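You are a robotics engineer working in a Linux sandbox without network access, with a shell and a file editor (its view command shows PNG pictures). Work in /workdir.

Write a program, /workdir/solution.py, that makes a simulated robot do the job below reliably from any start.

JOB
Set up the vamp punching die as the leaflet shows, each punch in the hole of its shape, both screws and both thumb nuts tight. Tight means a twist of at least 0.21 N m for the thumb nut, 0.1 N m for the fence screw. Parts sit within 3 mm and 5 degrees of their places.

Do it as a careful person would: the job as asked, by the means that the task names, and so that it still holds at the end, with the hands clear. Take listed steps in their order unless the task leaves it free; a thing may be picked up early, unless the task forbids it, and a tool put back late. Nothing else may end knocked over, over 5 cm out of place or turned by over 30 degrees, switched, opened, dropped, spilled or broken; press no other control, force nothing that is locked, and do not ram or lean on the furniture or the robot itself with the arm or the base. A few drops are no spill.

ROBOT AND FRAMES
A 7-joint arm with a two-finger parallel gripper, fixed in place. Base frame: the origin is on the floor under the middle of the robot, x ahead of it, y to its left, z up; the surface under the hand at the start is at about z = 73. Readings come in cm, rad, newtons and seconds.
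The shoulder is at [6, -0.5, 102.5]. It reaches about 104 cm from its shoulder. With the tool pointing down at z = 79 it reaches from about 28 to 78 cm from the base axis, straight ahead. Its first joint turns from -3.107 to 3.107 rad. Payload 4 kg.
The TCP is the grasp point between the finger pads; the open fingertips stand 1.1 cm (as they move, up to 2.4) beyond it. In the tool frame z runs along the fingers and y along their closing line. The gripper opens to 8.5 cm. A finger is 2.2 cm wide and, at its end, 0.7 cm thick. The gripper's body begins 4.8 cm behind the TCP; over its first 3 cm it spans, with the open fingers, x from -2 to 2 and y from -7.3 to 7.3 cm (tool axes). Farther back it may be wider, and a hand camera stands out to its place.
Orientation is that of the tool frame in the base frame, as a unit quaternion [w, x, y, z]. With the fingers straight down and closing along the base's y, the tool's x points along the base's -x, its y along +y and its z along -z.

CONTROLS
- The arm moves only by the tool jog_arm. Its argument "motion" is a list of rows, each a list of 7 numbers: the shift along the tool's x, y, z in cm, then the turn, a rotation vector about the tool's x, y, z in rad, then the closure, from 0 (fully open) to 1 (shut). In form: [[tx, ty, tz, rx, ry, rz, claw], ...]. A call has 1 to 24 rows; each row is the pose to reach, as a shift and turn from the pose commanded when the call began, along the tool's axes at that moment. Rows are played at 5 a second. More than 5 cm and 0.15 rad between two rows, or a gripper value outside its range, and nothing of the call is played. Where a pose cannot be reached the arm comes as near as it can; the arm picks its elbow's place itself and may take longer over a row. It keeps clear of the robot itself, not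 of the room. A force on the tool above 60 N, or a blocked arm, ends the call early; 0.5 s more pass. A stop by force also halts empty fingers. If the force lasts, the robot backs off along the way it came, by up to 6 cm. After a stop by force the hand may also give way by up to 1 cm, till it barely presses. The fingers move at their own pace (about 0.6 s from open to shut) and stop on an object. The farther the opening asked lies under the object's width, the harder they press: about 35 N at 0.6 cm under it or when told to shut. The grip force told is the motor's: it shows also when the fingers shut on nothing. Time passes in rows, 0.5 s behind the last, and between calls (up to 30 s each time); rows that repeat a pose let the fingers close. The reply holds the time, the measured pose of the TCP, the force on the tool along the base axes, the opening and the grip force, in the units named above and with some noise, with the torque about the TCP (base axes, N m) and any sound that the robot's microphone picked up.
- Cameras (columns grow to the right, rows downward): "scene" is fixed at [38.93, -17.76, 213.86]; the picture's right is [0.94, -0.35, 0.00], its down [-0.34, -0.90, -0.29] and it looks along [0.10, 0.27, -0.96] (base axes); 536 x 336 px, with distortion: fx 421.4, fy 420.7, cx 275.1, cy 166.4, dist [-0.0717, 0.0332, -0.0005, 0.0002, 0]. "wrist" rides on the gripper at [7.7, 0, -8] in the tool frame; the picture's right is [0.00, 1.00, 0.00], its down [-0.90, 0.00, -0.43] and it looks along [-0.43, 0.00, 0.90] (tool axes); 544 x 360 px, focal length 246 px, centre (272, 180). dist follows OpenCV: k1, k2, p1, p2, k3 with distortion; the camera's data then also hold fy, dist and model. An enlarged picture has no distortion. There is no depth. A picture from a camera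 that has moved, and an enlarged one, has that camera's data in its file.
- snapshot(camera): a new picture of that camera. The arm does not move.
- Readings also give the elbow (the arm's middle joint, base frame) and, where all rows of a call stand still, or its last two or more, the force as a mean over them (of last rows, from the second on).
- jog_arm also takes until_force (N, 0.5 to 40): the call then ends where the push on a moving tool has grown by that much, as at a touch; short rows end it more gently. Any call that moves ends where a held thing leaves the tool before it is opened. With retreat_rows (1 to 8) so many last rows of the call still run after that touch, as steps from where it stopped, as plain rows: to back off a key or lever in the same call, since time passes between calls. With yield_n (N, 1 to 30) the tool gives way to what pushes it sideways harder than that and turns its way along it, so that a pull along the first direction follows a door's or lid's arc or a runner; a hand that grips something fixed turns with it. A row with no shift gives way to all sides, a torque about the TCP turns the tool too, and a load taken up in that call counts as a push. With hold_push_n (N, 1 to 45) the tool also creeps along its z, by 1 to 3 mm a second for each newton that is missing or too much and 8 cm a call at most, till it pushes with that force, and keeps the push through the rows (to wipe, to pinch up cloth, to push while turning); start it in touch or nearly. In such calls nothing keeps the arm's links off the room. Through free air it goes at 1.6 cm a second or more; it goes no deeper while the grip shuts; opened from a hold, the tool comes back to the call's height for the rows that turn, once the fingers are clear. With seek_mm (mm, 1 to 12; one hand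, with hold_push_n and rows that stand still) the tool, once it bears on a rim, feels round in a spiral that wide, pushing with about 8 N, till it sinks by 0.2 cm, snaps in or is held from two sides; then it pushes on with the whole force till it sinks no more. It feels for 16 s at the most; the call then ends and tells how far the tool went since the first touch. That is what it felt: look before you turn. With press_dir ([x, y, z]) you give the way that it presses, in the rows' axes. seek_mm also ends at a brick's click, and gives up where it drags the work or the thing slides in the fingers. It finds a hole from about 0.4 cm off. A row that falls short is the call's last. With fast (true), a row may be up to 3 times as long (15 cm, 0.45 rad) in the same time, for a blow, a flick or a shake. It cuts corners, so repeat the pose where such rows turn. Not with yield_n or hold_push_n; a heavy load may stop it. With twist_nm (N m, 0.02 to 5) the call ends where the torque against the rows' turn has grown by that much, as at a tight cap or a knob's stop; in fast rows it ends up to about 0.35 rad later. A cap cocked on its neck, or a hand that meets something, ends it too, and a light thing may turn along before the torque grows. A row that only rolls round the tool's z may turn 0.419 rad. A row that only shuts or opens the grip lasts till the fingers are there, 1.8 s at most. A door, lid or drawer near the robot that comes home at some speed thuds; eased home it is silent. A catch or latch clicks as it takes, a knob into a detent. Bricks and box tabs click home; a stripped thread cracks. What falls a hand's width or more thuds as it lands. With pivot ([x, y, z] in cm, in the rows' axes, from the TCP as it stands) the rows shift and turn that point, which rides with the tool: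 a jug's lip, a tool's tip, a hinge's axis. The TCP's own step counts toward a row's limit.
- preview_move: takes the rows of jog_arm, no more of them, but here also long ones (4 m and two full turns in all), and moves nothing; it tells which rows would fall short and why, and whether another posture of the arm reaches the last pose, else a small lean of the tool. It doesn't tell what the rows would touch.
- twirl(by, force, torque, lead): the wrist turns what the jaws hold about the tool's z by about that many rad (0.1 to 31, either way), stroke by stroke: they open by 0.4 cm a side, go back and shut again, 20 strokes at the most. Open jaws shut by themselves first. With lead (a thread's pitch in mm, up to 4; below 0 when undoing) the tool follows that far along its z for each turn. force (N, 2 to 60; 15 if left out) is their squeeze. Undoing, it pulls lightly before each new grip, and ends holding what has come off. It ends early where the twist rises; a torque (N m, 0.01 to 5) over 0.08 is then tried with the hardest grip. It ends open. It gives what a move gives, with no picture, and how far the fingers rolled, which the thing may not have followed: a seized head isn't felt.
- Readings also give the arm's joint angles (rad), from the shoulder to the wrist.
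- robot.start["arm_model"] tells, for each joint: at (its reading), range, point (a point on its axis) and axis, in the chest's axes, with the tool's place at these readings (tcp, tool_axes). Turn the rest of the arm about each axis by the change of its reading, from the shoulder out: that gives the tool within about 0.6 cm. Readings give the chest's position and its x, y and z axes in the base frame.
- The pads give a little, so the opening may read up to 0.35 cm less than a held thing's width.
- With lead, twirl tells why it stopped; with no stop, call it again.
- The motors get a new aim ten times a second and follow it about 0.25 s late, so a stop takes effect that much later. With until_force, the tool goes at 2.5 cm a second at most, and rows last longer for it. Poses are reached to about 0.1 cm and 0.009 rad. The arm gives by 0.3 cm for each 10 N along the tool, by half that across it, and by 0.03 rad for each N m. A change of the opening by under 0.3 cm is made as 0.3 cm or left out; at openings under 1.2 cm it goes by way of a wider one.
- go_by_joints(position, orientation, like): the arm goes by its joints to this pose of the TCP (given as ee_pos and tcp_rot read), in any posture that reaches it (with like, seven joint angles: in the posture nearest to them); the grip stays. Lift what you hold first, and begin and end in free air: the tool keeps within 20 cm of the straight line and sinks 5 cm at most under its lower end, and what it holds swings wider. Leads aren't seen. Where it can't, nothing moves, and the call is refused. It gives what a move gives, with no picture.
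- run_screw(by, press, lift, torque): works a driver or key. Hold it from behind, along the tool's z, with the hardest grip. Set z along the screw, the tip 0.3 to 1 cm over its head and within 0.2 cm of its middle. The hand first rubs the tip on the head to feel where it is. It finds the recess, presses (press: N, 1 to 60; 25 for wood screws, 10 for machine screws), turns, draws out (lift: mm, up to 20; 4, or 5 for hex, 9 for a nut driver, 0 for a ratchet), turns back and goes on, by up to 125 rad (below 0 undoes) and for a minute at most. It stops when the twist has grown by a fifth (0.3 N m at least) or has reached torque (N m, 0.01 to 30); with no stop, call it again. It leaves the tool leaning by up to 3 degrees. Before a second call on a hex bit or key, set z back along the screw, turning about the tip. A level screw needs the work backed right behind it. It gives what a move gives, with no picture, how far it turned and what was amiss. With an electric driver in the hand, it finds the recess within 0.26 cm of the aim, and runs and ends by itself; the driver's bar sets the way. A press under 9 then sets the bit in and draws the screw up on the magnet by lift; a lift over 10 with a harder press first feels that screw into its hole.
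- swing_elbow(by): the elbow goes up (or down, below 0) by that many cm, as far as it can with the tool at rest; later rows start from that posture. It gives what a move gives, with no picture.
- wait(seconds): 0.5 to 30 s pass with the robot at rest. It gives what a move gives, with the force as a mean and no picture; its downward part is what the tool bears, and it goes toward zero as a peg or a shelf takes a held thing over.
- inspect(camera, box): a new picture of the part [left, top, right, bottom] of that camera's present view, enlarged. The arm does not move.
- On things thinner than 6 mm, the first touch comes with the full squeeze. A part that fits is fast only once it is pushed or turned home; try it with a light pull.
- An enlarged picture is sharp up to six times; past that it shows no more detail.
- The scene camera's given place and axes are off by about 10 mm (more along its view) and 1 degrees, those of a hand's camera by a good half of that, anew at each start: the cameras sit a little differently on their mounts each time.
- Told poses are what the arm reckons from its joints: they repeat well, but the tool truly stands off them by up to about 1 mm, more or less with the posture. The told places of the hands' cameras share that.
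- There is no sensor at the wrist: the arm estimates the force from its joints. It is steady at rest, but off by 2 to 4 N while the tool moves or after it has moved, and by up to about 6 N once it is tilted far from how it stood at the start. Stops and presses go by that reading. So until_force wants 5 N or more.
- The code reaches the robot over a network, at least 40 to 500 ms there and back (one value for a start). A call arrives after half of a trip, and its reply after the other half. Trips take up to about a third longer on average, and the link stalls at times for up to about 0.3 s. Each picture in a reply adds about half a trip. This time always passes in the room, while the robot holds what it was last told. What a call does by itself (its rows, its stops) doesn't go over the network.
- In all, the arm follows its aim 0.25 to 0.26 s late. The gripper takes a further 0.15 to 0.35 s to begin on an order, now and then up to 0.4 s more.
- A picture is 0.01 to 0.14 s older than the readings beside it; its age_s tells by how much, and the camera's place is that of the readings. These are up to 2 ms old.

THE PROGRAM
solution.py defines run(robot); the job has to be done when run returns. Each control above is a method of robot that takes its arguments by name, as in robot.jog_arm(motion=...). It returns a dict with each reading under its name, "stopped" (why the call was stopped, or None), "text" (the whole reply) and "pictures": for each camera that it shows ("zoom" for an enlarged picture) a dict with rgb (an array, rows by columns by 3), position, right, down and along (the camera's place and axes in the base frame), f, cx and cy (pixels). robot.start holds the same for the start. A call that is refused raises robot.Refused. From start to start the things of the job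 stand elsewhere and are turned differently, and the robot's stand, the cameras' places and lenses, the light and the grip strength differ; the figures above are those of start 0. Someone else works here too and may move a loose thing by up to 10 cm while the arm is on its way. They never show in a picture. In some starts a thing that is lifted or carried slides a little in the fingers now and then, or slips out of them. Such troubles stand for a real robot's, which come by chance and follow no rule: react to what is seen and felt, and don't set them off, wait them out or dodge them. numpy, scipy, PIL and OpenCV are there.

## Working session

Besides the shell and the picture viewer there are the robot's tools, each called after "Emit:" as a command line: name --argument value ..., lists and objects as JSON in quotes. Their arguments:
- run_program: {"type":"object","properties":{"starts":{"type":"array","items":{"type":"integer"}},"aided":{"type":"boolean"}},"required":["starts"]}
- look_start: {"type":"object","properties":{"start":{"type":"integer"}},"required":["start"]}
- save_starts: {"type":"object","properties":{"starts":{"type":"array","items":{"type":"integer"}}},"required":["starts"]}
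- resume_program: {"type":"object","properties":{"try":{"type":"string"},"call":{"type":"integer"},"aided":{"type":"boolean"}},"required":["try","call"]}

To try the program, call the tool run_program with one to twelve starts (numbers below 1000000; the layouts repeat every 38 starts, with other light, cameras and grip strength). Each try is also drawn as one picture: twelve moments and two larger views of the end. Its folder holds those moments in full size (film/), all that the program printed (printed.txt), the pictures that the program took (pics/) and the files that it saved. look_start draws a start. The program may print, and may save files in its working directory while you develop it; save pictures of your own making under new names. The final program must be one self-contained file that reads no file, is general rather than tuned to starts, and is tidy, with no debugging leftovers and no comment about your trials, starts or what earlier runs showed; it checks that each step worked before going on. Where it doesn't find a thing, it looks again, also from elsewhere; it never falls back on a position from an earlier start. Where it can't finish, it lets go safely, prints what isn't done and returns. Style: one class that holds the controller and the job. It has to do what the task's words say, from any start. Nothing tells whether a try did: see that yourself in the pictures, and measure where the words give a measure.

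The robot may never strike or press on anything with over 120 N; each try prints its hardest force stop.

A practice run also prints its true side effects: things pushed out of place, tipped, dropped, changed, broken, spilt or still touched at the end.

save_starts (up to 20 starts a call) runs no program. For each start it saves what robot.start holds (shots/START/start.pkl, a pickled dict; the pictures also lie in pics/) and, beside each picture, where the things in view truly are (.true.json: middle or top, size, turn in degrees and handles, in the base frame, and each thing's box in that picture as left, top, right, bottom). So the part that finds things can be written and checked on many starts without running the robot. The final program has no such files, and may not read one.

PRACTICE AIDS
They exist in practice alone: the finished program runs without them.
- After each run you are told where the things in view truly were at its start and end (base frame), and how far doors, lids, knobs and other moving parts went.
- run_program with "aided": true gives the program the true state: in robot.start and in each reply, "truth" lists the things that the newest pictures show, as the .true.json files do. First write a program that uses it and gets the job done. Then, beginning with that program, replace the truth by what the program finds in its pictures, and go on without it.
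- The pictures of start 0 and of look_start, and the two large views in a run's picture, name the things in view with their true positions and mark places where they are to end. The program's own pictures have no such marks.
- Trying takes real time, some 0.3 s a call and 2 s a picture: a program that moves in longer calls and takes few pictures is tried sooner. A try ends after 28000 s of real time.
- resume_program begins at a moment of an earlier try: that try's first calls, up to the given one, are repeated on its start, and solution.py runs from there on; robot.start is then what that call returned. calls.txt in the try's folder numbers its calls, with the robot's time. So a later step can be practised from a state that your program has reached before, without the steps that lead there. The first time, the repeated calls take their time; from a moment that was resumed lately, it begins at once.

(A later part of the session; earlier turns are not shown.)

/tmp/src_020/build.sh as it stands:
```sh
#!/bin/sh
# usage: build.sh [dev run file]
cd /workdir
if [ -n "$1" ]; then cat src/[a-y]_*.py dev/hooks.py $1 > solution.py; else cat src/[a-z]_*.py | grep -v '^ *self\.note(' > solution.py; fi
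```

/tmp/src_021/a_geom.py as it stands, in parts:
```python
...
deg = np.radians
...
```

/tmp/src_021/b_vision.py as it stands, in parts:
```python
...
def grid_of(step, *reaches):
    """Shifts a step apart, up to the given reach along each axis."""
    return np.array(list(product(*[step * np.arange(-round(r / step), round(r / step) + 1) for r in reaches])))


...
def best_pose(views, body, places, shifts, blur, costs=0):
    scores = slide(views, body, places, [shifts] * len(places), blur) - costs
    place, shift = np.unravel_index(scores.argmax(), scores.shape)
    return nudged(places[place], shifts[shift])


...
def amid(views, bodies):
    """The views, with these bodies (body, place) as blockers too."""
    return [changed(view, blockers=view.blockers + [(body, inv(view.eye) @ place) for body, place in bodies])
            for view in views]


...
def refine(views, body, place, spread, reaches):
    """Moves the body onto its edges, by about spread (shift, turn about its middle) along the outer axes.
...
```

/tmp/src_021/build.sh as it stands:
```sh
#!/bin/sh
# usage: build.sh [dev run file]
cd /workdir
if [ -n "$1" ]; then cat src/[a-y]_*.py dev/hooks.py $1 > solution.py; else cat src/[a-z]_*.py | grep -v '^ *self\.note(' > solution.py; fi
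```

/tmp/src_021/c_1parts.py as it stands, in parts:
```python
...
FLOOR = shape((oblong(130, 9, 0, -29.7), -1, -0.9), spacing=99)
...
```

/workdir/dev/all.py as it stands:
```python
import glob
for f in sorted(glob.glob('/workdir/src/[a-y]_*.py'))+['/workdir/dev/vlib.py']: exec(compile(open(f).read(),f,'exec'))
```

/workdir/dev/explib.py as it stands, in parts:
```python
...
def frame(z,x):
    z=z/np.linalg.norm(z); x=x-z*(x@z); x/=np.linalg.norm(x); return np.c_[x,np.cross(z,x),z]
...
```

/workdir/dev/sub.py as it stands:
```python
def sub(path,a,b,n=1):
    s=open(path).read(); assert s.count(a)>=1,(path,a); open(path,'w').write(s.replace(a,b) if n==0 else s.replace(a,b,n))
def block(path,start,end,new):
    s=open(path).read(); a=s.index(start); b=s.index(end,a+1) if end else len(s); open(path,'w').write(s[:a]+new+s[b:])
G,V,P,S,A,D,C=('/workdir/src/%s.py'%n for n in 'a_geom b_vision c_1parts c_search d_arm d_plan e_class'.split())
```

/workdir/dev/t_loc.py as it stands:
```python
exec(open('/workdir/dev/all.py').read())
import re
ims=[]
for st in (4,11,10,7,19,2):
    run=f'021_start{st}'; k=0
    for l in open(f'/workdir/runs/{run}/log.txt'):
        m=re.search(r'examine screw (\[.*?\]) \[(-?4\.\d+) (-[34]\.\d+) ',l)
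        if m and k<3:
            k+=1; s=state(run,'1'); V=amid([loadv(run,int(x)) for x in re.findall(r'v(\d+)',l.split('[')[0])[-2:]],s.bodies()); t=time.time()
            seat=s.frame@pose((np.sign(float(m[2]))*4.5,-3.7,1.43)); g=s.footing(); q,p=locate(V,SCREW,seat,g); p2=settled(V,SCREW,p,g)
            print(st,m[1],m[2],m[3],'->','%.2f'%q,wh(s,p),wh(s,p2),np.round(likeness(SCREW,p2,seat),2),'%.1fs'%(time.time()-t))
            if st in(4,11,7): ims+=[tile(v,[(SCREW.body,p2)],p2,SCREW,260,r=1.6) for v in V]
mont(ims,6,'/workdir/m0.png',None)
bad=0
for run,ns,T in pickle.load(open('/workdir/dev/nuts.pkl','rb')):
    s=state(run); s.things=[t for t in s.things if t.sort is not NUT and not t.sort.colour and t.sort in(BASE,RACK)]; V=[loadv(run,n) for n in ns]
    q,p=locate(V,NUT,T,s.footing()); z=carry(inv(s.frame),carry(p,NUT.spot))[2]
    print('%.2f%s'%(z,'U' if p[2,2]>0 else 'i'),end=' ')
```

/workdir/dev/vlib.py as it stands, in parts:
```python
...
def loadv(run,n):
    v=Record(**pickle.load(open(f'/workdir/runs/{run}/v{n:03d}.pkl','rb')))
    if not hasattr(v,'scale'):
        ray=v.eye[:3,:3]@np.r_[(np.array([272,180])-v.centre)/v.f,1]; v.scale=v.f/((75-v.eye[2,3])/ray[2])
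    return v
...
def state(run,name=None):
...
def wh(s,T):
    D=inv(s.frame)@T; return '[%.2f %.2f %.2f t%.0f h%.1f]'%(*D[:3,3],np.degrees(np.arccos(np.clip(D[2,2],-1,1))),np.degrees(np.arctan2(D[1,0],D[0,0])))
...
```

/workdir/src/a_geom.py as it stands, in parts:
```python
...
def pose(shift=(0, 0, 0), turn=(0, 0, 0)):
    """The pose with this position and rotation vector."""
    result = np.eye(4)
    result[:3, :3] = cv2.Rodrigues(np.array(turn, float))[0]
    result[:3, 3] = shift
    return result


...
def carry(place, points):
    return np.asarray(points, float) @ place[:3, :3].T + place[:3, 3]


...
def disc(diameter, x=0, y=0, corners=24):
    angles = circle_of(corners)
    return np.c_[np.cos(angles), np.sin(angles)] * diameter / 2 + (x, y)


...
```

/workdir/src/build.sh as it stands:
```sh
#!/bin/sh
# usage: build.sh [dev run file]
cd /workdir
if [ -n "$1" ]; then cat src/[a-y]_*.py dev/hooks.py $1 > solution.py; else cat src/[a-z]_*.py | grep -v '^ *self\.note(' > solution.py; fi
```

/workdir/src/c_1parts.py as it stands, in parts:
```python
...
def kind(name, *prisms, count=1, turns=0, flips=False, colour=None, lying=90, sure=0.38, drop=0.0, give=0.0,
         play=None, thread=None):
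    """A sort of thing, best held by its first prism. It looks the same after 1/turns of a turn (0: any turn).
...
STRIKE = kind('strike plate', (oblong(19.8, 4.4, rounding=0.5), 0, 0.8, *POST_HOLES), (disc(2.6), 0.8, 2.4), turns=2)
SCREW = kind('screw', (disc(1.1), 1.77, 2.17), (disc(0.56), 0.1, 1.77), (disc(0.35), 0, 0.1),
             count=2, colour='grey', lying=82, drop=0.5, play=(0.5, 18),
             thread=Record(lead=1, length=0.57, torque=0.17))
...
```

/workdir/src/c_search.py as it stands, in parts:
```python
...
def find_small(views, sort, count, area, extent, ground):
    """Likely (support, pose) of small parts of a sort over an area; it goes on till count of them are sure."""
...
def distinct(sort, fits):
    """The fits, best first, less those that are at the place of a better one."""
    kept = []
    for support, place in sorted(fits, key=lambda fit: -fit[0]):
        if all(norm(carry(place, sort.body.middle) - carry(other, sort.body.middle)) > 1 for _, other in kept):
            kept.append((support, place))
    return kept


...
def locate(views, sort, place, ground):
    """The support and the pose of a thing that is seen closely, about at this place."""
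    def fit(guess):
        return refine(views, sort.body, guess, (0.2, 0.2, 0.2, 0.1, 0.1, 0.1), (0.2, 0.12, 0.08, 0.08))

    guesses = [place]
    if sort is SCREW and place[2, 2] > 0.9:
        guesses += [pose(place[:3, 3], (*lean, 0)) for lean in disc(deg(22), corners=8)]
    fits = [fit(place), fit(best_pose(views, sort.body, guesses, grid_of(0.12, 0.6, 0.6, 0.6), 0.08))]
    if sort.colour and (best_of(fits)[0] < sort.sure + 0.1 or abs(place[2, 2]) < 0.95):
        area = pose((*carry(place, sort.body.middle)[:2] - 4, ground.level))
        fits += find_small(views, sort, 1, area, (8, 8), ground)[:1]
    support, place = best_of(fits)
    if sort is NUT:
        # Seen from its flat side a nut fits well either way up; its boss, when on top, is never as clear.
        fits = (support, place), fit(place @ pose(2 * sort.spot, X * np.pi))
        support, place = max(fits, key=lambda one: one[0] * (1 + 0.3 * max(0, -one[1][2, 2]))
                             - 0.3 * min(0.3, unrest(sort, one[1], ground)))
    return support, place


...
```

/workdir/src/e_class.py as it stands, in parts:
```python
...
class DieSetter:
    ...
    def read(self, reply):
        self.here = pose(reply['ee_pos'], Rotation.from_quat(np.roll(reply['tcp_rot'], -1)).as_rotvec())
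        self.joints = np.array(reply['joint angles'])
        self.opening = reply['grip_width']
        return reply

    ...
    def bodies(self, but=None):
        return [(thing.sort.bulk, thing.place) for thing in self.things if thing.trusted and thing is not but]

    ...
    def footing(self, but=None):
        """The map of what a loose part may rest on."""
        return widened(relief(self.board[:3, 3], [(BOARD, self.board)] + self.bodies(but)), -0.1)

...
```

View /workdir/m0.png

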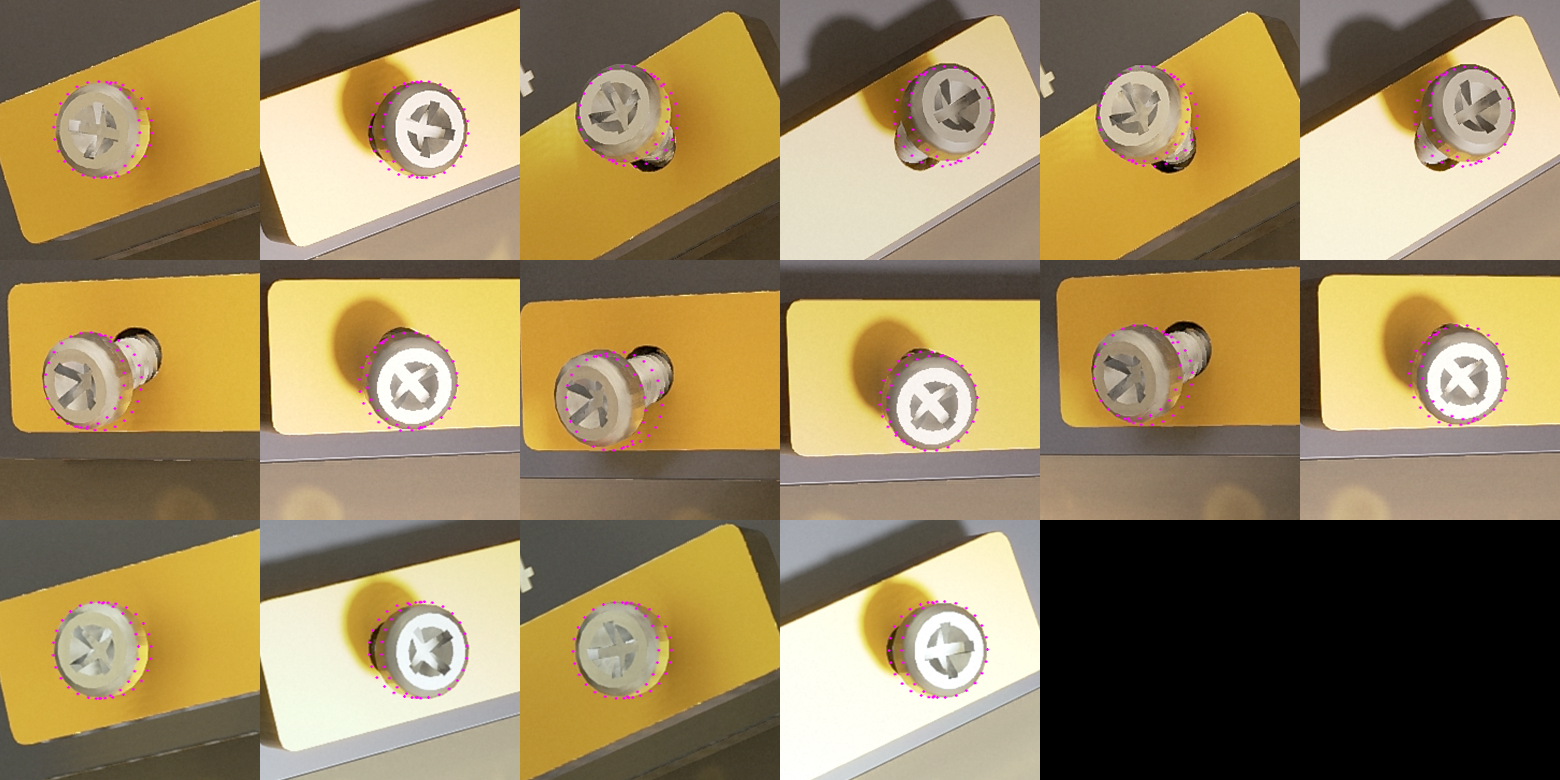

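```bash
cd /workdir; export OPENBLAS_NUM_THREADS=1; cat > dev/t_scr.py <<'EOF'
exec(open('/workdir/dev/all.py').read())
import re
cases=[]; empties=[]
for st in (4,11,10,7,19,2,0,3,9,13,14,16):
    run=f'021_start{st}'; k=0; s=state(run,'1'); g=s.footing()
    for l in open(f'/workdir/runs/{run}/log.txt'):
        m=re.search(r'examine screw (\[.*?\]) \[(-?4\.\d+) (-[34]\.\d+) ',l)
        ns=[int(x) for x in re.findall(r'v(\d+)',l.split('[')[0])[-2:]]
        if m and k<3 and len(ns)==2:
            k+=1; cases.append((st,s,g,amid([loadv(run,n) for n in ns],s.bodies()),s.frame@pose((np.sign(float(m[2]))*4.5,-3.7,1.43))))
        m=re.search(r'examine fence (\[.*?\]) \[(-?0\.\d+) (-3\.\d+) ',l)
        if m and len(ns)==2:
            for side in (-1,1): empties.append((st,s,g,amid([loadv(run,n) for n in ns],s.bodies()),s.frame@pose((side*4.5,-3.7,1.43))))
def mk(*pr): return kind('screw',*pr,count=2, colour='grey', lying=82, drop=0.5, play=(0.5, 18),thread=Record(lead=1, length=0.57, torque=0.17))
sh=((disc(0.56), 0.1, 1.77), (disc(0.35), 0, 0.1))
models={'old':mk((disc(1.1), 1.77, 2.17),*sh),
 'cap':mk((disc(1.1), 1.77, 2.07),*sh,(disc(0.85),2.07,2.2)),
 'cap+rec':mk((disc(1.1), 1.77, 2.07),*sh,(disc(0.85),2.07,2.2,disc(0.58))),
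 'low':mk((disc(1.1), 1.77, 2.08),*sh),}
def loc(V,k,place):
    guesses=[place]+[pose(place[:3,3],(*lean,0)) for a in (6,12,17) for lean in disc(deg(2*a),corners=12)]
    sh=grid_of(0.12,0.24,0.24,0.6)
    p=best_pose(V,k.body,guesses,sh,0.08,0.15*norm(sh[:,:2],axis=1))
    return refine(V,k.body,p,(0.2,0.2,0.2,0.1,0.1,0.1),(0.2,0.12,0.08,0.08))
for name,k in models.items():
    out=[]
    for st,s,g,V,seat in cases:
        q,p=loc(V,k,seat); D=inv(s.frame)@p; hd=carry(inv(seat)@p,Z*1.97)
        out.append((q,np.degrees(np.arccos(D[2,2])),norm(hd[:2]),hd[2]-1.97,norm((inv(seat)@p)[:2,3])))
    out=np.array(out); print(name); print(np.round(out.T,2))
    print('empty',np.round([loc(V,k,seat)[0] for st,s,g,V,seat in empties[:14]],2))
EOF
time python dev/t_scr.py
```

```text
old
[[ 0.46  0.35  0.33  0.44  0.39  0.38  0.55  0.49  0.48  0.41  0.42  0.44  0.47  0.51  0.49  0.6   0.55  0.63  0.53  0.57  0.53  0.54  0.54  0.48  0.53]
 [ 5.19  5.98 12.97  6.03  6.58  7.12 14.83 13.41 13.67  5.7   5.78  1.25  2.01  0.11  0.18  0.53  6.05  0.58  6.28  1.39  2.05  5.4   0.47  0.81  0.54]
 [ 0.04  0.31  0.3   0.33  0.32  0.33  0.7   0.71  0.69  0.04  0.03  0.04  0.03  0.02  0.02  0.02  0.04  0.02  0.07  0.03  0.03  0.07  0.01  0.03  0.03]
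 [-0.06  0.05 -0.02 -0.08 -0.06 -0.06  0.03  0.07  0.08 -0.01 -0.08 -0.06 -0.09 -0.06 -0.05 -0.05 -0.14 -0.1  -0.21 -0.07 -0.1  -0.24 -0.19 -0.02 -0.03]
 [ 0.22  0.13  0.23  0.18  0.15  0.13  0.28  0.32  0.3   0.23  0.23  0.03  0.04  0.01  0.02  0.02  0.17  0.01  0.29  0.02  0.04  0.15  0.01  0.01  0.02]]
empty [ 0.08  0.11  0.07  0.05 -0.    0.1   0.07  0.06  0.07  0.08  0.05  0.07  0.06  0.09]
cap
[[ 0.69  0.54  0.55  0.71  0.55  0.63  0.78  0.7   0.71  0.68  0.63  0.63  0.75  0.72  0.68  0.83  0.81  0.81  0.76  0.78  0.8   0.73  0.75  0.72  0.76]
 [ 3.61  9.47 12.97 14.39  8.84 14.04 17.49 15.32 15.48  4.65  5.07  5.06  0.36  0.71  0.62  0.28  0.23  0.58  3.36  0.46  0.4   4.48  0.64  3.38  0.14]
 [ 0.04  0.34  0.34  0.37  0.35  0.37  0.72  0.73  0.71  0.06  0.06  0.07  0.01  0.02  0.03  0.02  0.03  0.02  0.06  0.02  0.02  0.07  0.02  0.03  0.03]
 [ 0.07  0.19  0.16  0.1   0.01  0.11  0.12  0.13  0.14  0.15  0.05 -0.03  0.08  0.04  0.04  0.05  0.04 -0.   -0.06  0.07  0.08 -0.12 -0.09  0.07  0.07]
 [ 0.11  0.02  0.15  0.12  0.08  0.12  0.24  0.3   0.27  0.12  0.15  0.13  0.02  0.02  0.03  0.03  0.04  0.01  0.11  0.01  0.02  0.09  0.02  0.1   0.03]]
empty [0.17 0.16 0.11 0.2  0.07 0.2  0.11 0.2  0.12 0.19 0.09 0.17 0.11 0.2 ]
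cap+rec
[[ 0.68  0.56  0.55  0.71  0.63  0.63  0.78  0.71  0.71  0.66  0.67  0.6   0.73  0.71  0.66  0.81  0.79  0.8   0.75  0.77  0.79  0.78  0.74  0.71  0.74]
 [ 3.18 13.4  13.08 14.39 14.02 14.35 17.72 17.85 15.71  4.16  0.43  3.65  0.16  0.47  0.65  0.21  0.39  0.82  2.86  0.57  0.2   2.47  0.41  2.58  0.34]
 [ 0.04  0.34  0.34  0.37  0.36  0.37  0.72  0.72  0.71  0.05  0.05  0.05  0.01  0.02  0.03  0.02  0.03  0.03  0.06  0.02  0.02  0.04  0.02  0.03  0.03]
 [ 0.07  0.2   0.16  0.1   0.1   0.11  0.12  0.13  0.14  0.14  0.09  0.    0.08  0.04  0.04  0.04  0.04 -0.01 -0.06  0.07  0.08 -0.06 -0.1   0.07  0.06]
 [ 0.1   0.14  0.15  0.12  0.12  0.12  0.24  0.24  0.27  0.11  0.04  0.1   0.01  0.01  0.02  0.02  0.04  0.01  0.1   0.01  0.01  0.05  0.01  0.06  0.02]]
empty [0.15 0.23 0.15 0.19 0.11 0.2  0.13 0.2  0.12 0.22 0.05 0.16 0.13 0.22]
low
[[ 0.47  0.38  0.38  0.44  0.4   0.39  0.6   0.56  0.53  0.47  0.45  0.48  0.57  0.54  0.52  0.64  0.59  0.66  0.58  0.61  0.62  0.59  0.58  0.52  0.57]
 [ 5.52  6.44 13.5   6.43  7.78  7.87 15.3  17.44 14.95  5.1   5.82  5.54  0.38  0.2   0.26  0.53  6.32  0.59  4.16  0.8   0.39  5.13  0.4   0.38  0.45]
 [ 0.03  0.32  0.33  0.34  0.34  0.35  0.72  0.71  0.7   0.05  0.03  0.06  0.01  0.02  0.02  0.02  0.04  0.02  0.07  0.02  0.02  0.05  0.02  0.03  0.03]
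 [-0.01  0.15  0.11  0.02  0.03  0.04  0.12  0.13  0.14  0.13 -0.   -0.02  0.06  0.02  0.02  0.04 -0.04 -0.03 -0.08  0.05  0.06 -0.08 -0.11  0.05  0.05]
 [ 0.22  0.13  0.21  0.17  0.1   0.11  0.28  0.25  0.27  0.22  0.22  0.15  0.02  0.01  0.03  0.02  0.17  0.01  0.13  0.01  0.01  0.14  0.    0.02  0.03]]
empty [0.08 0.12 0.09 0.07 0.07 0.1  0.04 0.06 0.06 0.08 0.06 0.1  0.07 0.13]
real	0m55.011s
user	0m51.309s
sys	0m2.578s
```

```bash
cd /workdir; export OPENBLAS_NUM_THREADS=1; cat > dev/t_scr2.py <<'EOF'
exec(open('/workdir/dev/all.py').read())
import re
def mk(*pr): return kind('screw',*pr,count=2, colour='grey', lying=82, drop=0.5, play=(0.5, 18),thread=Record(lead=1, length=0.57, torque=0.17))
sh=((disc(0.56), 0.1, 1.77), (disc(0.35), 0, 0.1))
models={'old':mk((disc(1.1), 1.77, 2.17),*sh),
 'cap+rec':mk((disc(1.1), 1.77, 2.09),*sh,(disc(0.85),2.09,2.22,disc(0.58))),}
for st in [int(x) for x in sys.argv[1].split(',')]:
    run=f'021_start{st}'; s=state(run); L=open(f'/workdir/runs/{run}/log.txt').read().split('\n')
    l=[l for l in L if 'found guide' in l][0]; ns=[int(x) for x in re.findall(r'v(\d+)',l.split('[')[0])][-18:]
    V=[loadv(run,n) for n in ns]; true=[t for t in s.things if t.sort is SCREW]; s.things=[t for t in s.things if t.sort is not SCREW]
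    seen=amid(V,s.bodies()+[s.backdrop,(FLOOR,s.board)]); g=s.footing()
    area, extent = s.board @ pose((-54, -27, 0)), (108, 46)
    for name,k in models.items():
        SCREW=k
        f=find_small(seen,k,2,area,extent,g); print(st,name,' '.join('%.2f%s'%(q,wh(s,p)) for q,p in f[:3]),np.round([q for q,p in f[3:6]],2))
        out=[]
        for l in L:
            m=re.search(r'examine screw (\[.*?\]) \[(-?[\d.]+) (-?[\d.]+) (-?[\d.]+) t(\d+)',l); ns=[int(x) for x in re.findall(r'v(\d+)',l.split('[')[0])[-2:]]
            if m and int(m[5])>60 and len(ns)==2 and len(out)<3:
                W=amid([loadv(run,n) for n in ns],s.bodies()); c=carry(s.frame,(float(m[2]),float(m[3]),0.5))
                r=find_small(W,k,1,pose((*c[:2]-4,g.level)),(8,8),g)
                if r: q,p=refine(W,k.body,r[0][1],(0.2,0.2,0.2,0.1,0.1,0.1),(0.2,0.12,0.08,0.08)); out.append('%.2f%s'%(q,wh(s,p)))
        print('    close',*out)
EOF
(python dev/t_scr2.py 0,2,3,4,7,9 > /tmp/a.txt & python dev/t_scr2.py 10,11,13,14,16,19 > /tmp/b.txt; wait); cat /tmp/a.txt /tmp/b.txt | cut -c1-190; cat /tmp/m1.txt
```

```text
0 old 0.58[-11.14 -16.47 0.21 t83 h13.4] 0.48[-9.13 -12.30 0.21 t81 h76.0] 0.29[2.89 13.72 0.23 t41 h-123.5] [0.28 0.27 0.25]
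    close 0.57[-9.08 -12.29 0.28 t82 h77.6] 0.60[-11.04 -16.49 0.21 t80 h12.7] 0.50[33.99 -16.19 0.25 t82 h-48.9]
0 cap+rec 0.56[-11.14 -16.47 0.22 t83 h13.5] 0.48[-9.12 -12.29 0.19 t81 h76.1] 0.28[19.39 -1.84 0.34 t84 h0.2] [0.24 0.23 0.23]
    close 0.51[-9.14 -12.30 0.18 t82 h78.0] 0.64[-11.04 -16.49 0.22 t79 h12.4] 0.53[34.03 -16.16 0.27 t80 h-55.8]
2 old 0.32[28.60 13.54 0.08 t40 h-173.6] 0.25[14.14 -3.11 0.26 t82 h165.6] 0.22[31.44 -5.73 0.00 t5 h45.5] [0.21 0.21 0.21]
    close 0.24[-1.74 -10.87 1.24 t87 h93.3] 0.30[4.63 -13.98 0.74 t60 h130.7] 0.53[12.87 -12.47 0.25 t81 h-56.5]
2 cap+rec 0.31[28.60 13.57 0.06 t35 h-172.7] 0.28[14.08 -2.93 0.20 t81 h179.7] 0.22[38.91 13.26 1.16 t60 h93.6] [0.2  0.2  0.19]
    close 0.24[-1.82 -10.85 0.56 t59 h96.0] 0.32[3.09 -12.61 1.38 t107 h147.4] 0.56[12.88 -12.47 0.24 t79 h-56.7]
3 old 0.33[0.88 -23.93 -0.84 t16 h91.5] 0.30[22.19 -7.95 0.11 t39 h-146.8] 0.30[19.40 9.05 1.26 t111 h-10.4] [0.29 0.29 0.26]
    close 0.35[-9.61 -15.88 0.58 t58 h-51.9] 0.36[20.43 -2.86 0.76 t79 h119.7] 0.48[33.02 -11.91 0.13 t77 h-30.5]
3 cap+rec 0.34[0.75 -23.53 2.24 t176 h-134.0] 0.26[19.92 11.95 0.43 t57 h93.6] 0.25[21.20 -8.02 0.13 t42 h-29.3] [0.25 0.24 0.24]
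    close 0.32[-9.62 -15.87 0.62 t62 h-52.3] 0.29[21.20 -3.06 1.60 t107 h-56.9] 0.48[33.03 -11.90 0.14 t79 h-31.0]
4 old 0.28[-10.32 5.84 -0.00 t75 h-5.4] 0.24[15.95 8.95 0.07 t38 h-0.8] 0.24[17.60 13.09 0.69 t57 h41.4] [0.23 0.21 0.2 ]
    close 0.33[-13.57 -2.82 1.05 t90 h-156.6] 0.39[11.57 2.68 0.85 t78 h14.5] 0.51[19.43 -6.76 0.27 t80 h-42.2]
4 cap+rec 0.27[-8.13 5.48 0.19 t83 h176.7] 0.24[39.52 13.23 0.98 t60 h92.5] 0.23[40.70 15.29 1.93 t110 h98.4] [0.21 0.19 0.18]
    close 0.30[-13.60 -2.82 1.07 t92 h-107.6] 0.35[11.56 2.68 0.84 t77 h14.3] 0.55[19.43 -6.76 0.27 t78 h-42.4]
7 old 0.30[29.72 0.13 0.08 t19 h-134.0] 0.29[21.93 13.39 0.51 t87 h-8.9] 0.29[19.90 12.52 0.20 t79 h-179.9] [0.27 0.2  0.18]
    close 0.31[-6.68 -12.13 0.71 t60 h-140.3] 0.23[15.25 12.04 1.21 t108 h-43.7] 0.53[-37.60 7.67 0.33 t80 h-161.1]
7 cap+rec 0.26[23.59 13.63 0.11 t41 h-168.3] 0.25[29.80 0.12 0.04 t18 h-135.3] 0.25[19.85 12.29 0.26 t84 h167.3] [0.23 0.21 0.2 ]
    close 0.29[-8.34 -13.29 1.59 t108 h-153.1] 0.20[13.88 13.26 0.41 t58 h-42.9] 0.57[-37.59 7.67 0.35 t80 h-156.9]
9 old 0.27[31.98 0.12 0.03 t19 h-45.2] 0.25[33.24 15.61 1.26 t20 h-135.8] 0.22[42.92 13.72 1.17 t81 h-174.7] [0.2  0.2  0.18]
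    close 0.39[-2.25 -7.80 0.46 t59 h43.9] 0.38[-8.57 -7.03 0.85 t83 h-88.5] 0.48[30.36 -9.16 0.30 t81 h-43.5]
9 cap+rec 0.25[30.51 0.11 0.16 t60 h-9.0] 0.22[43.20 -7.68 1.78 t82 h-163.5] 0.21[41.77 15.43 1.94 t110 h80.4] [0.21 0.19 0.19]
    close 0.34[-2.30 -7.74 0.49 t58 h29.8] 0.33[-8.79 -9.31 0.93 t87 h87.9] 0.53[30.35 -9.16 0.30 t79 h-43.7]
10 old 0.51[-10.81 5.89 0.22 t82 h-179.3] 0.49[13.73 -11.30 0.25 t82 h170.9] 0.35[29.48 13.30 0.08 t23 h46.0] [0.25 0.23 0.22]
    close 0.47[-10.84 5.74 0.27 t80 h173.1] 0.46[13.70 -11.37 0.22 t81 h175.1] 0.57[-37.75 -16.66 0.20 t79 h-138.0]
10 cap+rec 0.49[-10.83 5.84 0.22 t83 h173.1] 0.45[13.73 -11.40 0.22 t83 h164.7] 0.31[29.48 13.31 0.07 t25 h45.2] [0.29 0.24 0.22]
    close 0.48[-10.86 5.75 0.21 t79 h173.6] 0.47[13.70 -11.37 0.22 t80 h171.2] 0.59[-37.75 -16.65 0.21 t80 h-138.1]
11 old 0.37[22.08 -11.73 0.07 t39 h-46.1] 0.32[32.42 -1.16 0.05 t17 h89.8] 0.31[-6.27 14.26 2.15 t110 h68.0] [0.27 0.24 0.24]
    close 0.40[-8.53 -7.58 0.73 t82 h163.2] 0.35[13.62 5.97 0.76 t66 h-3.4] 0.37[13.54 6.08 0.70 t80 h-31.2]
11 cap+rec 0.31[-6.26 14.27 2.14 t109 h66.8] 0.29[22.09 -11.72 0.08 t40 h-47.9] 0.29[31.81 -0.74 1.18 t61 h-55.4] [0.27 0.21 0.21]
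    close 0.38[-8.50 -7.58 0.68 t79 h164.2] 0.29[13.60 6.08 0.76 t87 h2.3] 0.36[13.52 6.09 0.75 t79 h-29.5]
13 old 0.29[-1.97 -10.47 0.51 t90 h-150.1] 0.28[37.81 -10.55 0.04 t19 h-139.0] 0.23[14.90 9.30 0.11 t59 h-79.0] [0.22 0.21 0.2 ]
    close 0.27[-14.62 -2.92 2.28 t110 h2.1] 0.39[14.61 -16.02 1.65 t109 h-42.3] 0.58[-37.73 8.09 0.22 t82 h-149.6]
13 cap+rec 0.28[-1.81 -10.78 0.52 t90 h176.0] 0.25[34.50 12.89 -0.00 t1 h90.1] 0.23[16.65 13.29 0.94 t61 h79.1] [0.23 0.2  0.19]
    close 0.34[-13.08 -1.79 0.89 t91 h96.4] 0.37[13.08 -14.94 0.61 t65 h-32.4] 0.62[-37.75 8.11 0.19 t80 h-148.9]
14 old 0.32[34.81 13.85 1.26 t58 h-162.6] 0.29[-0.60 -15.18 0.11 t40 h-174.7] 0.29[-0.66 -15.15 0.06 t20 h-1.0] [0.24 0.24 0.23]
    close 0.34[-6.82 -16.06 0.50 t63 h148.7] 0.26[3.43 11.36 0.61 t17 h-88.4] 0.53[9.99 -11.83 0.11 t80 h-30.8]
14 cap+rec 0.28[32.47 12.88 2.20 t110 h-150.3] 0.25[-1.96 -16.91 1.71 t110 h-89.1] 0.25[-0.73 -15.14 0.06 t20 h-2.7] [0.24 0.23 0.19]
    close 0.37[-6.97 -16.07 0.46 t38 h140.8] 0.27[3.42 11.37 0.64 t19 h-88.8] 0.58[9.99 -11.83 0.11 t79 h-31.0]
16 old 0.26[9.37 13.40 0.05 t20 h-135.5] 0.26[24.85 13.44 0.06 t21 h-135.5] 0.24[-11.88 16.11 0.10 t37 h-26.9] [0.24 0.24 0.23]
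    close 0.35[6.28 -16.31 0.65 t64 h108.0] 0.31[16.85 -7.87 0.55 t60 h40.2] 0.53[24.12 -16.87 0.31 t82 h120.6]
16 cap+rec 0.25[9.39 13.38 0.05 t20 h-134.8] 0.24[24.98 11.86 1.41 t86 h100.6] 0.23[40.74 13.29 0.94 t61 h91.4] [0.23 0.21 0.21]
    close 0.33[6.40 -16.26 0.41 t62 h122.1] 0.29[18.21 -6.21 1.07 t89 h-122.6] 0.54[24.11 -16.85 0.29 t81 h120.7]
19 old 0.32[35.18 7.45 0.05 t19 h-179.2] 0.28[14.00 13.62 1.38 t85 h88.8] 0.26[24.68 12.59 0.06 t22 h88.1] [0.24 0.24 0.23]
    close 0.32[-13.68 3.72 0.64 t17 h-86.3] 0.45[-9.84 -17.22 0.77 t81 h22.6] 0.52[-37.55 7.83 0.31 t81 h-154.5]
19 cap+rec 0.29[35.95 7.57 0.12 t42 h-174.3] 0.26[13.96 13.58 1.39 t84 h85.1] 0.25[24.57 12.94 0.00 t1 h89.9] [0.23 0.22 0.22]
    close 0.30[-14.43 3.89 1.70 t108 h149.7] 0.46[-9.85 -17.23 0.83 t79 h20.7] 0.55[-37.54 7.84 0.32 t80 h-154.0]
The die is set up; both screws and both thumb nuts are tight.
9 calls 381 time 974 cpu 178
   drag [-10.1  13.6   3.7] [ 1.417 -2.119  0.   ]
The die is set up; both screws and both thumb nuts are tight.
10 calls 390 time 998 cpu 157
   !! slot punch ['install', 'shift', 'put'] {'limit': array([-0.453,  0.582,  0.   ,  2.467, -2.627,  0.572,  3.067])}
   !! slot punch ['install', 'shift', 'put'] {'limit': array([-0.453,  0.582,  0.   ,  2.467, -2.627,  0.572,  3.067])}
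The die is set up; both screws and both thumb nuts are tight.
19 calls 375 time 964 cpu 164
```

```bash
cd /workdir; export OPENBLAS_NUM_THREADS=1; sed -i "s/if t.sort is SCREW\]/if t.sort.name=='screw']/; s/if t.sort is not SCREW\]/if t.sort.name!='screw']/" dev/t_scr2.py
sed -i "s/'%.2f%s'%(q,wh(s,p)) for q,p in f\[:3\]),np.round(\[q for q,p in f\[3:6\]\],2)/'%.2f'%q for q,p in f[:5]),end=''/; s/out.append('%.2f%s'%(q,wh(s,p)))/out.append('%.2f'%q)/" dev/t_scr2.py
(python dev/t_scr2.py 0,2,3,4,7,9 > /tmp/a.txt & python dev/t_scr2.py 10,11,13,14,16,19 > /tmp/b.txt; wait); cat /tmp/a.txt /tmp/b.txt | cut -c1-190
```

```text
0 old 0.58 0.48 0.29 0.28 0.27    close 0.57 0.60 0.50
0 cap+rec 0.56 0.48 0.28 0.24 0.23    close 0.51 0.64 0.53
2 old 0.51 0.46 0.32 0.25 0.22    close 0.50 0.47 0.53
2 cap+rec 0.50 0.44 0.31 0.28 0.20    close 0.46 0.49 0.56
3 old 0.53 0.47 0.33 0.30 0.30    close 0.47 0.50 0.48
3 cap+rec 0.51 0.43 0.34 0.25 0.25    close 0.49 0.47 0.48
4 old 0.50 0.49 0.28 0.24 0.24    close 0.45 0.53 0.51
4 cap+rec 0.47 0.44 0.27 0.23 0.21    close 0.46 0.51 0.55
7 old 0.48 0.48 0.30 0.29 0.27    close 0.50 0.50 0.53
7 cap+rec 0.49 0.46 0.25 0.25 0.24    close 0.50 0.52 0.57
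9 old 0.53 0.43 0.27 0.25 0.22    close 0.51 0.53 0.48
9 cap+rec 0.49 0.42 0.25 0.22 0.21    close 0.50 0.49 0.53
10 old 0.51 0.49 0.35 0.25 0.23    close 0.47 0.46 0.57
10 cap+rec 0.49 0.45 0.31 0.29 0.24    close 0.48 0.47 0.59
11 old 0.51 0.47 0.37 0.32 0.31    close 0.47 0.45 0.43
11 cap+rec 0.50 0.41 0.31 0.29 0.29    close 0.47 0.45 0.44
13 old 0.50 0.50 0.29 0.23 0.22    close 0.51 0.51 0.58
13 cap+rec 0.48 0.47 0.47 0.28 0.20    close 0.55 0.55 0.62
14 old 0.46 0.45 0.32 0.29 0.29    close 0.56 0.46 0.53
14 cap+rec 0.48 0.45 0.28 0.25 0.25    close 0.55 0.48 0.58
16 old 0.60 0.51 0.26 0.26 0.24    close 0.52 0.56 0.53
16 cap+rec 0.55 0.50 0.25 0.24 0.23    close 0.50 0.46 0.54
19 old 0.59 0.48 0.32 0.28 0.26    close 0.52 0.51 0.52
19 cap+rec 0.54 0.47 0.29 0.26 0.25    close 0.52 0.52 0.55
```

```bash
cd /workdir; export OPENBLAS_NUM_THREADS=1; sed "s/'%.2f'%q for q,p in f\[:5\]/'%.2f'%q+wh(s,p) for q,p in f[:4]/" dev/t_scr2.py > /tmp/t.py; python /tmp/t.py 13; grep -m2 -o "SEATED.*\|examine screw.\{60\}" runs/021_start13/log.txt
```

```text
13 old 0.50[13.10 -15.02 0.20 t81 h-38.0] 0.50[-13.61 -3.94 0.28 t81 h78.2] 0.29[-1.97 -10.47 0.51 t90 h-150.1] 0.23[14.90 9.30 0.11 t59 h-79.0]    close 0.51 0.51 0.58
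13 cap+rec 0.48[13.09 -15.05 0.21 t82 h-32.4] 0.47[-13.09 -2.10 2.22 t178 h-90.0] 0.47[-13.61 -3.97 0.20 t82 h80.3] 0.28[-1.81 -10.78 0.52 t90 h176.0]    close 0.55 0.55 0.62
examine screw [0.543 0.507 0.52 ] [-13.64 -3.93 0.17 t82 h81.1] was [-13.
examine screw [0.515 0.515 0.524] [13.13 -15.06 0.20 t81 h-34.6] was [13.
```

```bash
cd /workdir; export OPENBLAS_NUM_THREADS=1; cat > /tmp/e.py <<'EOF'
exec(open('/workdir/dev/sub.py').read())
sub(P,"""SCREW = kind('screw', (disc(1.1), 1.77, 2.17), (disc(0.56), 0.1, 1.77), (disc(0.35), 0, 0.1),
             count=2, colour='grey', lying=82, drop=0.5, play=(0.5, 18),""",
"""SCREW = kind('screw', (disc(1.1), 1.77, 2.1), (disc(0.56), 0.1, 1.77), (disc(0.35), 0, 0.1),
             (disc(0.85), 2.1, 2.22, disc(0.58)), count=2, colour='grey', lying=82, drop=0.5, play=(0.5, 21),""")
sub(S,"carry(other, sort.body.middle)) > 1 for","carry(other, sort.body.middle)) > 1.25 for")
sub(S,"""    guesses = [place]
    if sort is SCREW and place[2, 2] > 0.9:
        guesses += [pose(place[:3, 3], (*lean, 0)) for lean in disc(deg(22), corners=8)]
    fits = [fit(place), fit(best_pose(views, sort.body, guesses, grid_of(0.12, 0.6, 0.6, 0.6), 0.08))]
""","""    guesses, shifts = [place], grid_of(0.12, 0.6, 0.6, 0.6)
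    if sort is SCREW and place[2, 2] > 0.9:
        guesses += [pose(place[:3, 3], (*lean, 0)) for angle in deg([6, 12, 17]) for lean in disc(2 * angle, corners=12)]
    fits = [fit(place), fit(best_pose(views, sort.body, guesses, shifts, 0.08, 0.15 * norm(shifts[:, :2], axis=1)))]
""")
EOF
python /tmp/e.py; python dev/t_loc.py
```

```text
4 [0.477 0.481] -4.48 -3.68 -> 0.69 [-4.47 -3.69 1.47 t0 h0.0] [-4.46 -3.68 1.47 t0 h0.0] [0.06 0.  ] 0.9s
4 [0.208 0.325 0.   ] 4.65 -3.43 -> 0.56 [4.36 -3.76 1.66 t14 h45.0] [4.36 -3.76 1.66 t14 h45.2] [0.25 0.24] 0.9s
4 [0.224 0.339 0.   ] 4.66 -3.40 -> 0.55 [4.35 -3.74 1.62 t13 h45.1] [4.35 -3.74 1.62 t13 h45.2] [0.22 0.23] 0.8s
11 [0.21  0.426 0.292] -4.71 -3.99 -> 0.70 [-4.45 -3.59 1.57 t14 h43.9] [-4.45 -3.59 1.57 t14 h43.6] [0.19 0.25] 0.8s
11 [0.411 0.411 0.279] -4.71 -4.01 -> 0.53 [-4.57 -3.73 1.42 t9 h44.5] [-4.64 -3.92 1.41 t0 h44.7] [0.26 0.  ] 0.8s
11 [0.391 0.391 0.304] -4.69 -4.01 -> 0.62 [-4.47 -3.58 1.58 t14 h44.0] [-4.47 -3.58 1.58 t14 h43.8] [0.19 0.25] 1.0s
10 [0.057 0.492] -4.81 -4.28 -> 0.78 [-4.40 -3.92 1.61 t18 h45.2] [-4.40 -3.92 1.61 t18 h45.2] [0.5  0.31] 1.0s
10 [0.42  0.39  0.292] -4.80 -4.32 -> 0.70 [-4.44 -3.98 1.61 t16 h45.2] [-4.44 -3.98 1.61 t16 h45.2] [0.53 0.27] 1.0s
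10 [0.442 0.442 0.227] -4.82 -4.32 -> 0.70 [-4.44 -3.95 1.62 t16 h45.2] [-4.44 -3.95 1.62 t16 h45.2] [0.51 0.28] 1.0s
7 [0.416 0.416 0.219] -4.46 -3.72 -> 0.66 [-4.48 -3.59 1.56 t4 h45.1] [-4.45 -3.73 1.56 t0 h45.1] [0.14 0.  ] 1.0s
7 [0.469 0.435 0.   ] 4.50 -3.67 -> 0.67 [4.54 -3.69 1.50 t1 h0.0] [4.55 -3.71 1.50 t0 h0.0] [0.08 0.  ] 1.0s
19 [0.45  0.453 0.196] -4.48 -3.70 -> 0.67 [-4.47 -3.71 1.49 t0 h0.1] [-4.48 -3.72 1.49 t0 h0.1] [0.06 0.  ] 0.9s
19 [0.532 0.534] 4.52 -3.69 -> 0.72 [4.51 -3.69 1.48 t0 h-0.0] [4.51 -3.70 1.48 t0 h-0.0] [0.05 0.  ] 0.9s
2 [0.512 0.515] -4.50 -3.69 -> 0.70 [-4.50 -3.70 1.45 t0 h-0.2] [-4.50 -3.68 1.45 t0 h-0.3] [0.03 0.  ] 1.0s
2 [0.469 0.466 0.   ] 4.51 -3.69 -> 0.66 [4.52 -3.70 1.45 t1 h0.0] [4.52 -3.67 1.45 t0 h0.0] [0.04 0.  ] 1.0s
1.04U 8.96U 0.93U 0.89U 9.02U 0.90U 0.90U 8.89U 1.07U 0.56i 0.61i 0.62i 1.07U 1.07U 9.05U 9.00U 0.92U 0.94U 0.48i 0.96U 0.51i 0.47i 8.82i 8.58i 8.50i 8.48i 0.98U 0.91U 0.40i 0.45i 0.42i 0.41i 0.36i 0.36i 8.34i 0.85U 0.90U 0.85U 8.84U 0.37i 1.00U 0.98U 8.95U 9.13i 0.98U 0.99U 0.98U 9.79U 9.77U 9.75U 0.53i 1.04U 8.98U 1.09U 8.96U 0.58i 1.07U 1.01U 0.57i 9.34i 
```

```bash
cd /workdir; export OPENBLAS_NUM_THREADS=1; python dev/mock.py 0 | tail -3; src/build.sh dev/run_main.py; python -c "import solution"; python -m pyflakes solution.py 2>/dev/null | head; rm -rf /tmp/src_022; cp -r src /tmp/src_022
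```

```text
Traceback (most recent call last):
  File "/workdir/dev/mock.py", line 58, in <module>
    for st in eval(sys.argv[1]):
              ~~~~^^^^^^^^^^^^^
TypeError: 'int' object is not iterable
```

```bash
cd /workdir; export OPENBLAS_NUM_THREADS=1; python dev/mock.py 0, | tail -3
```

```text
The die is set up; both screws and both thumb nuts are tight.
0 calls 353 time 908 cpu 114
```

```bash
cd /workdir; ls runs | tail -3; grep -c "class Run" solution.py; grep -n "disc(0.85)" solution.py | head -2
```

```text
021_start4
021_start7
021_start9
1
487:             (disc(0.85), 2.1, 2.22, disc(0.58)), count=2, colour='grey', lying=82, drop=0.5, play=(0.5, 21),
```

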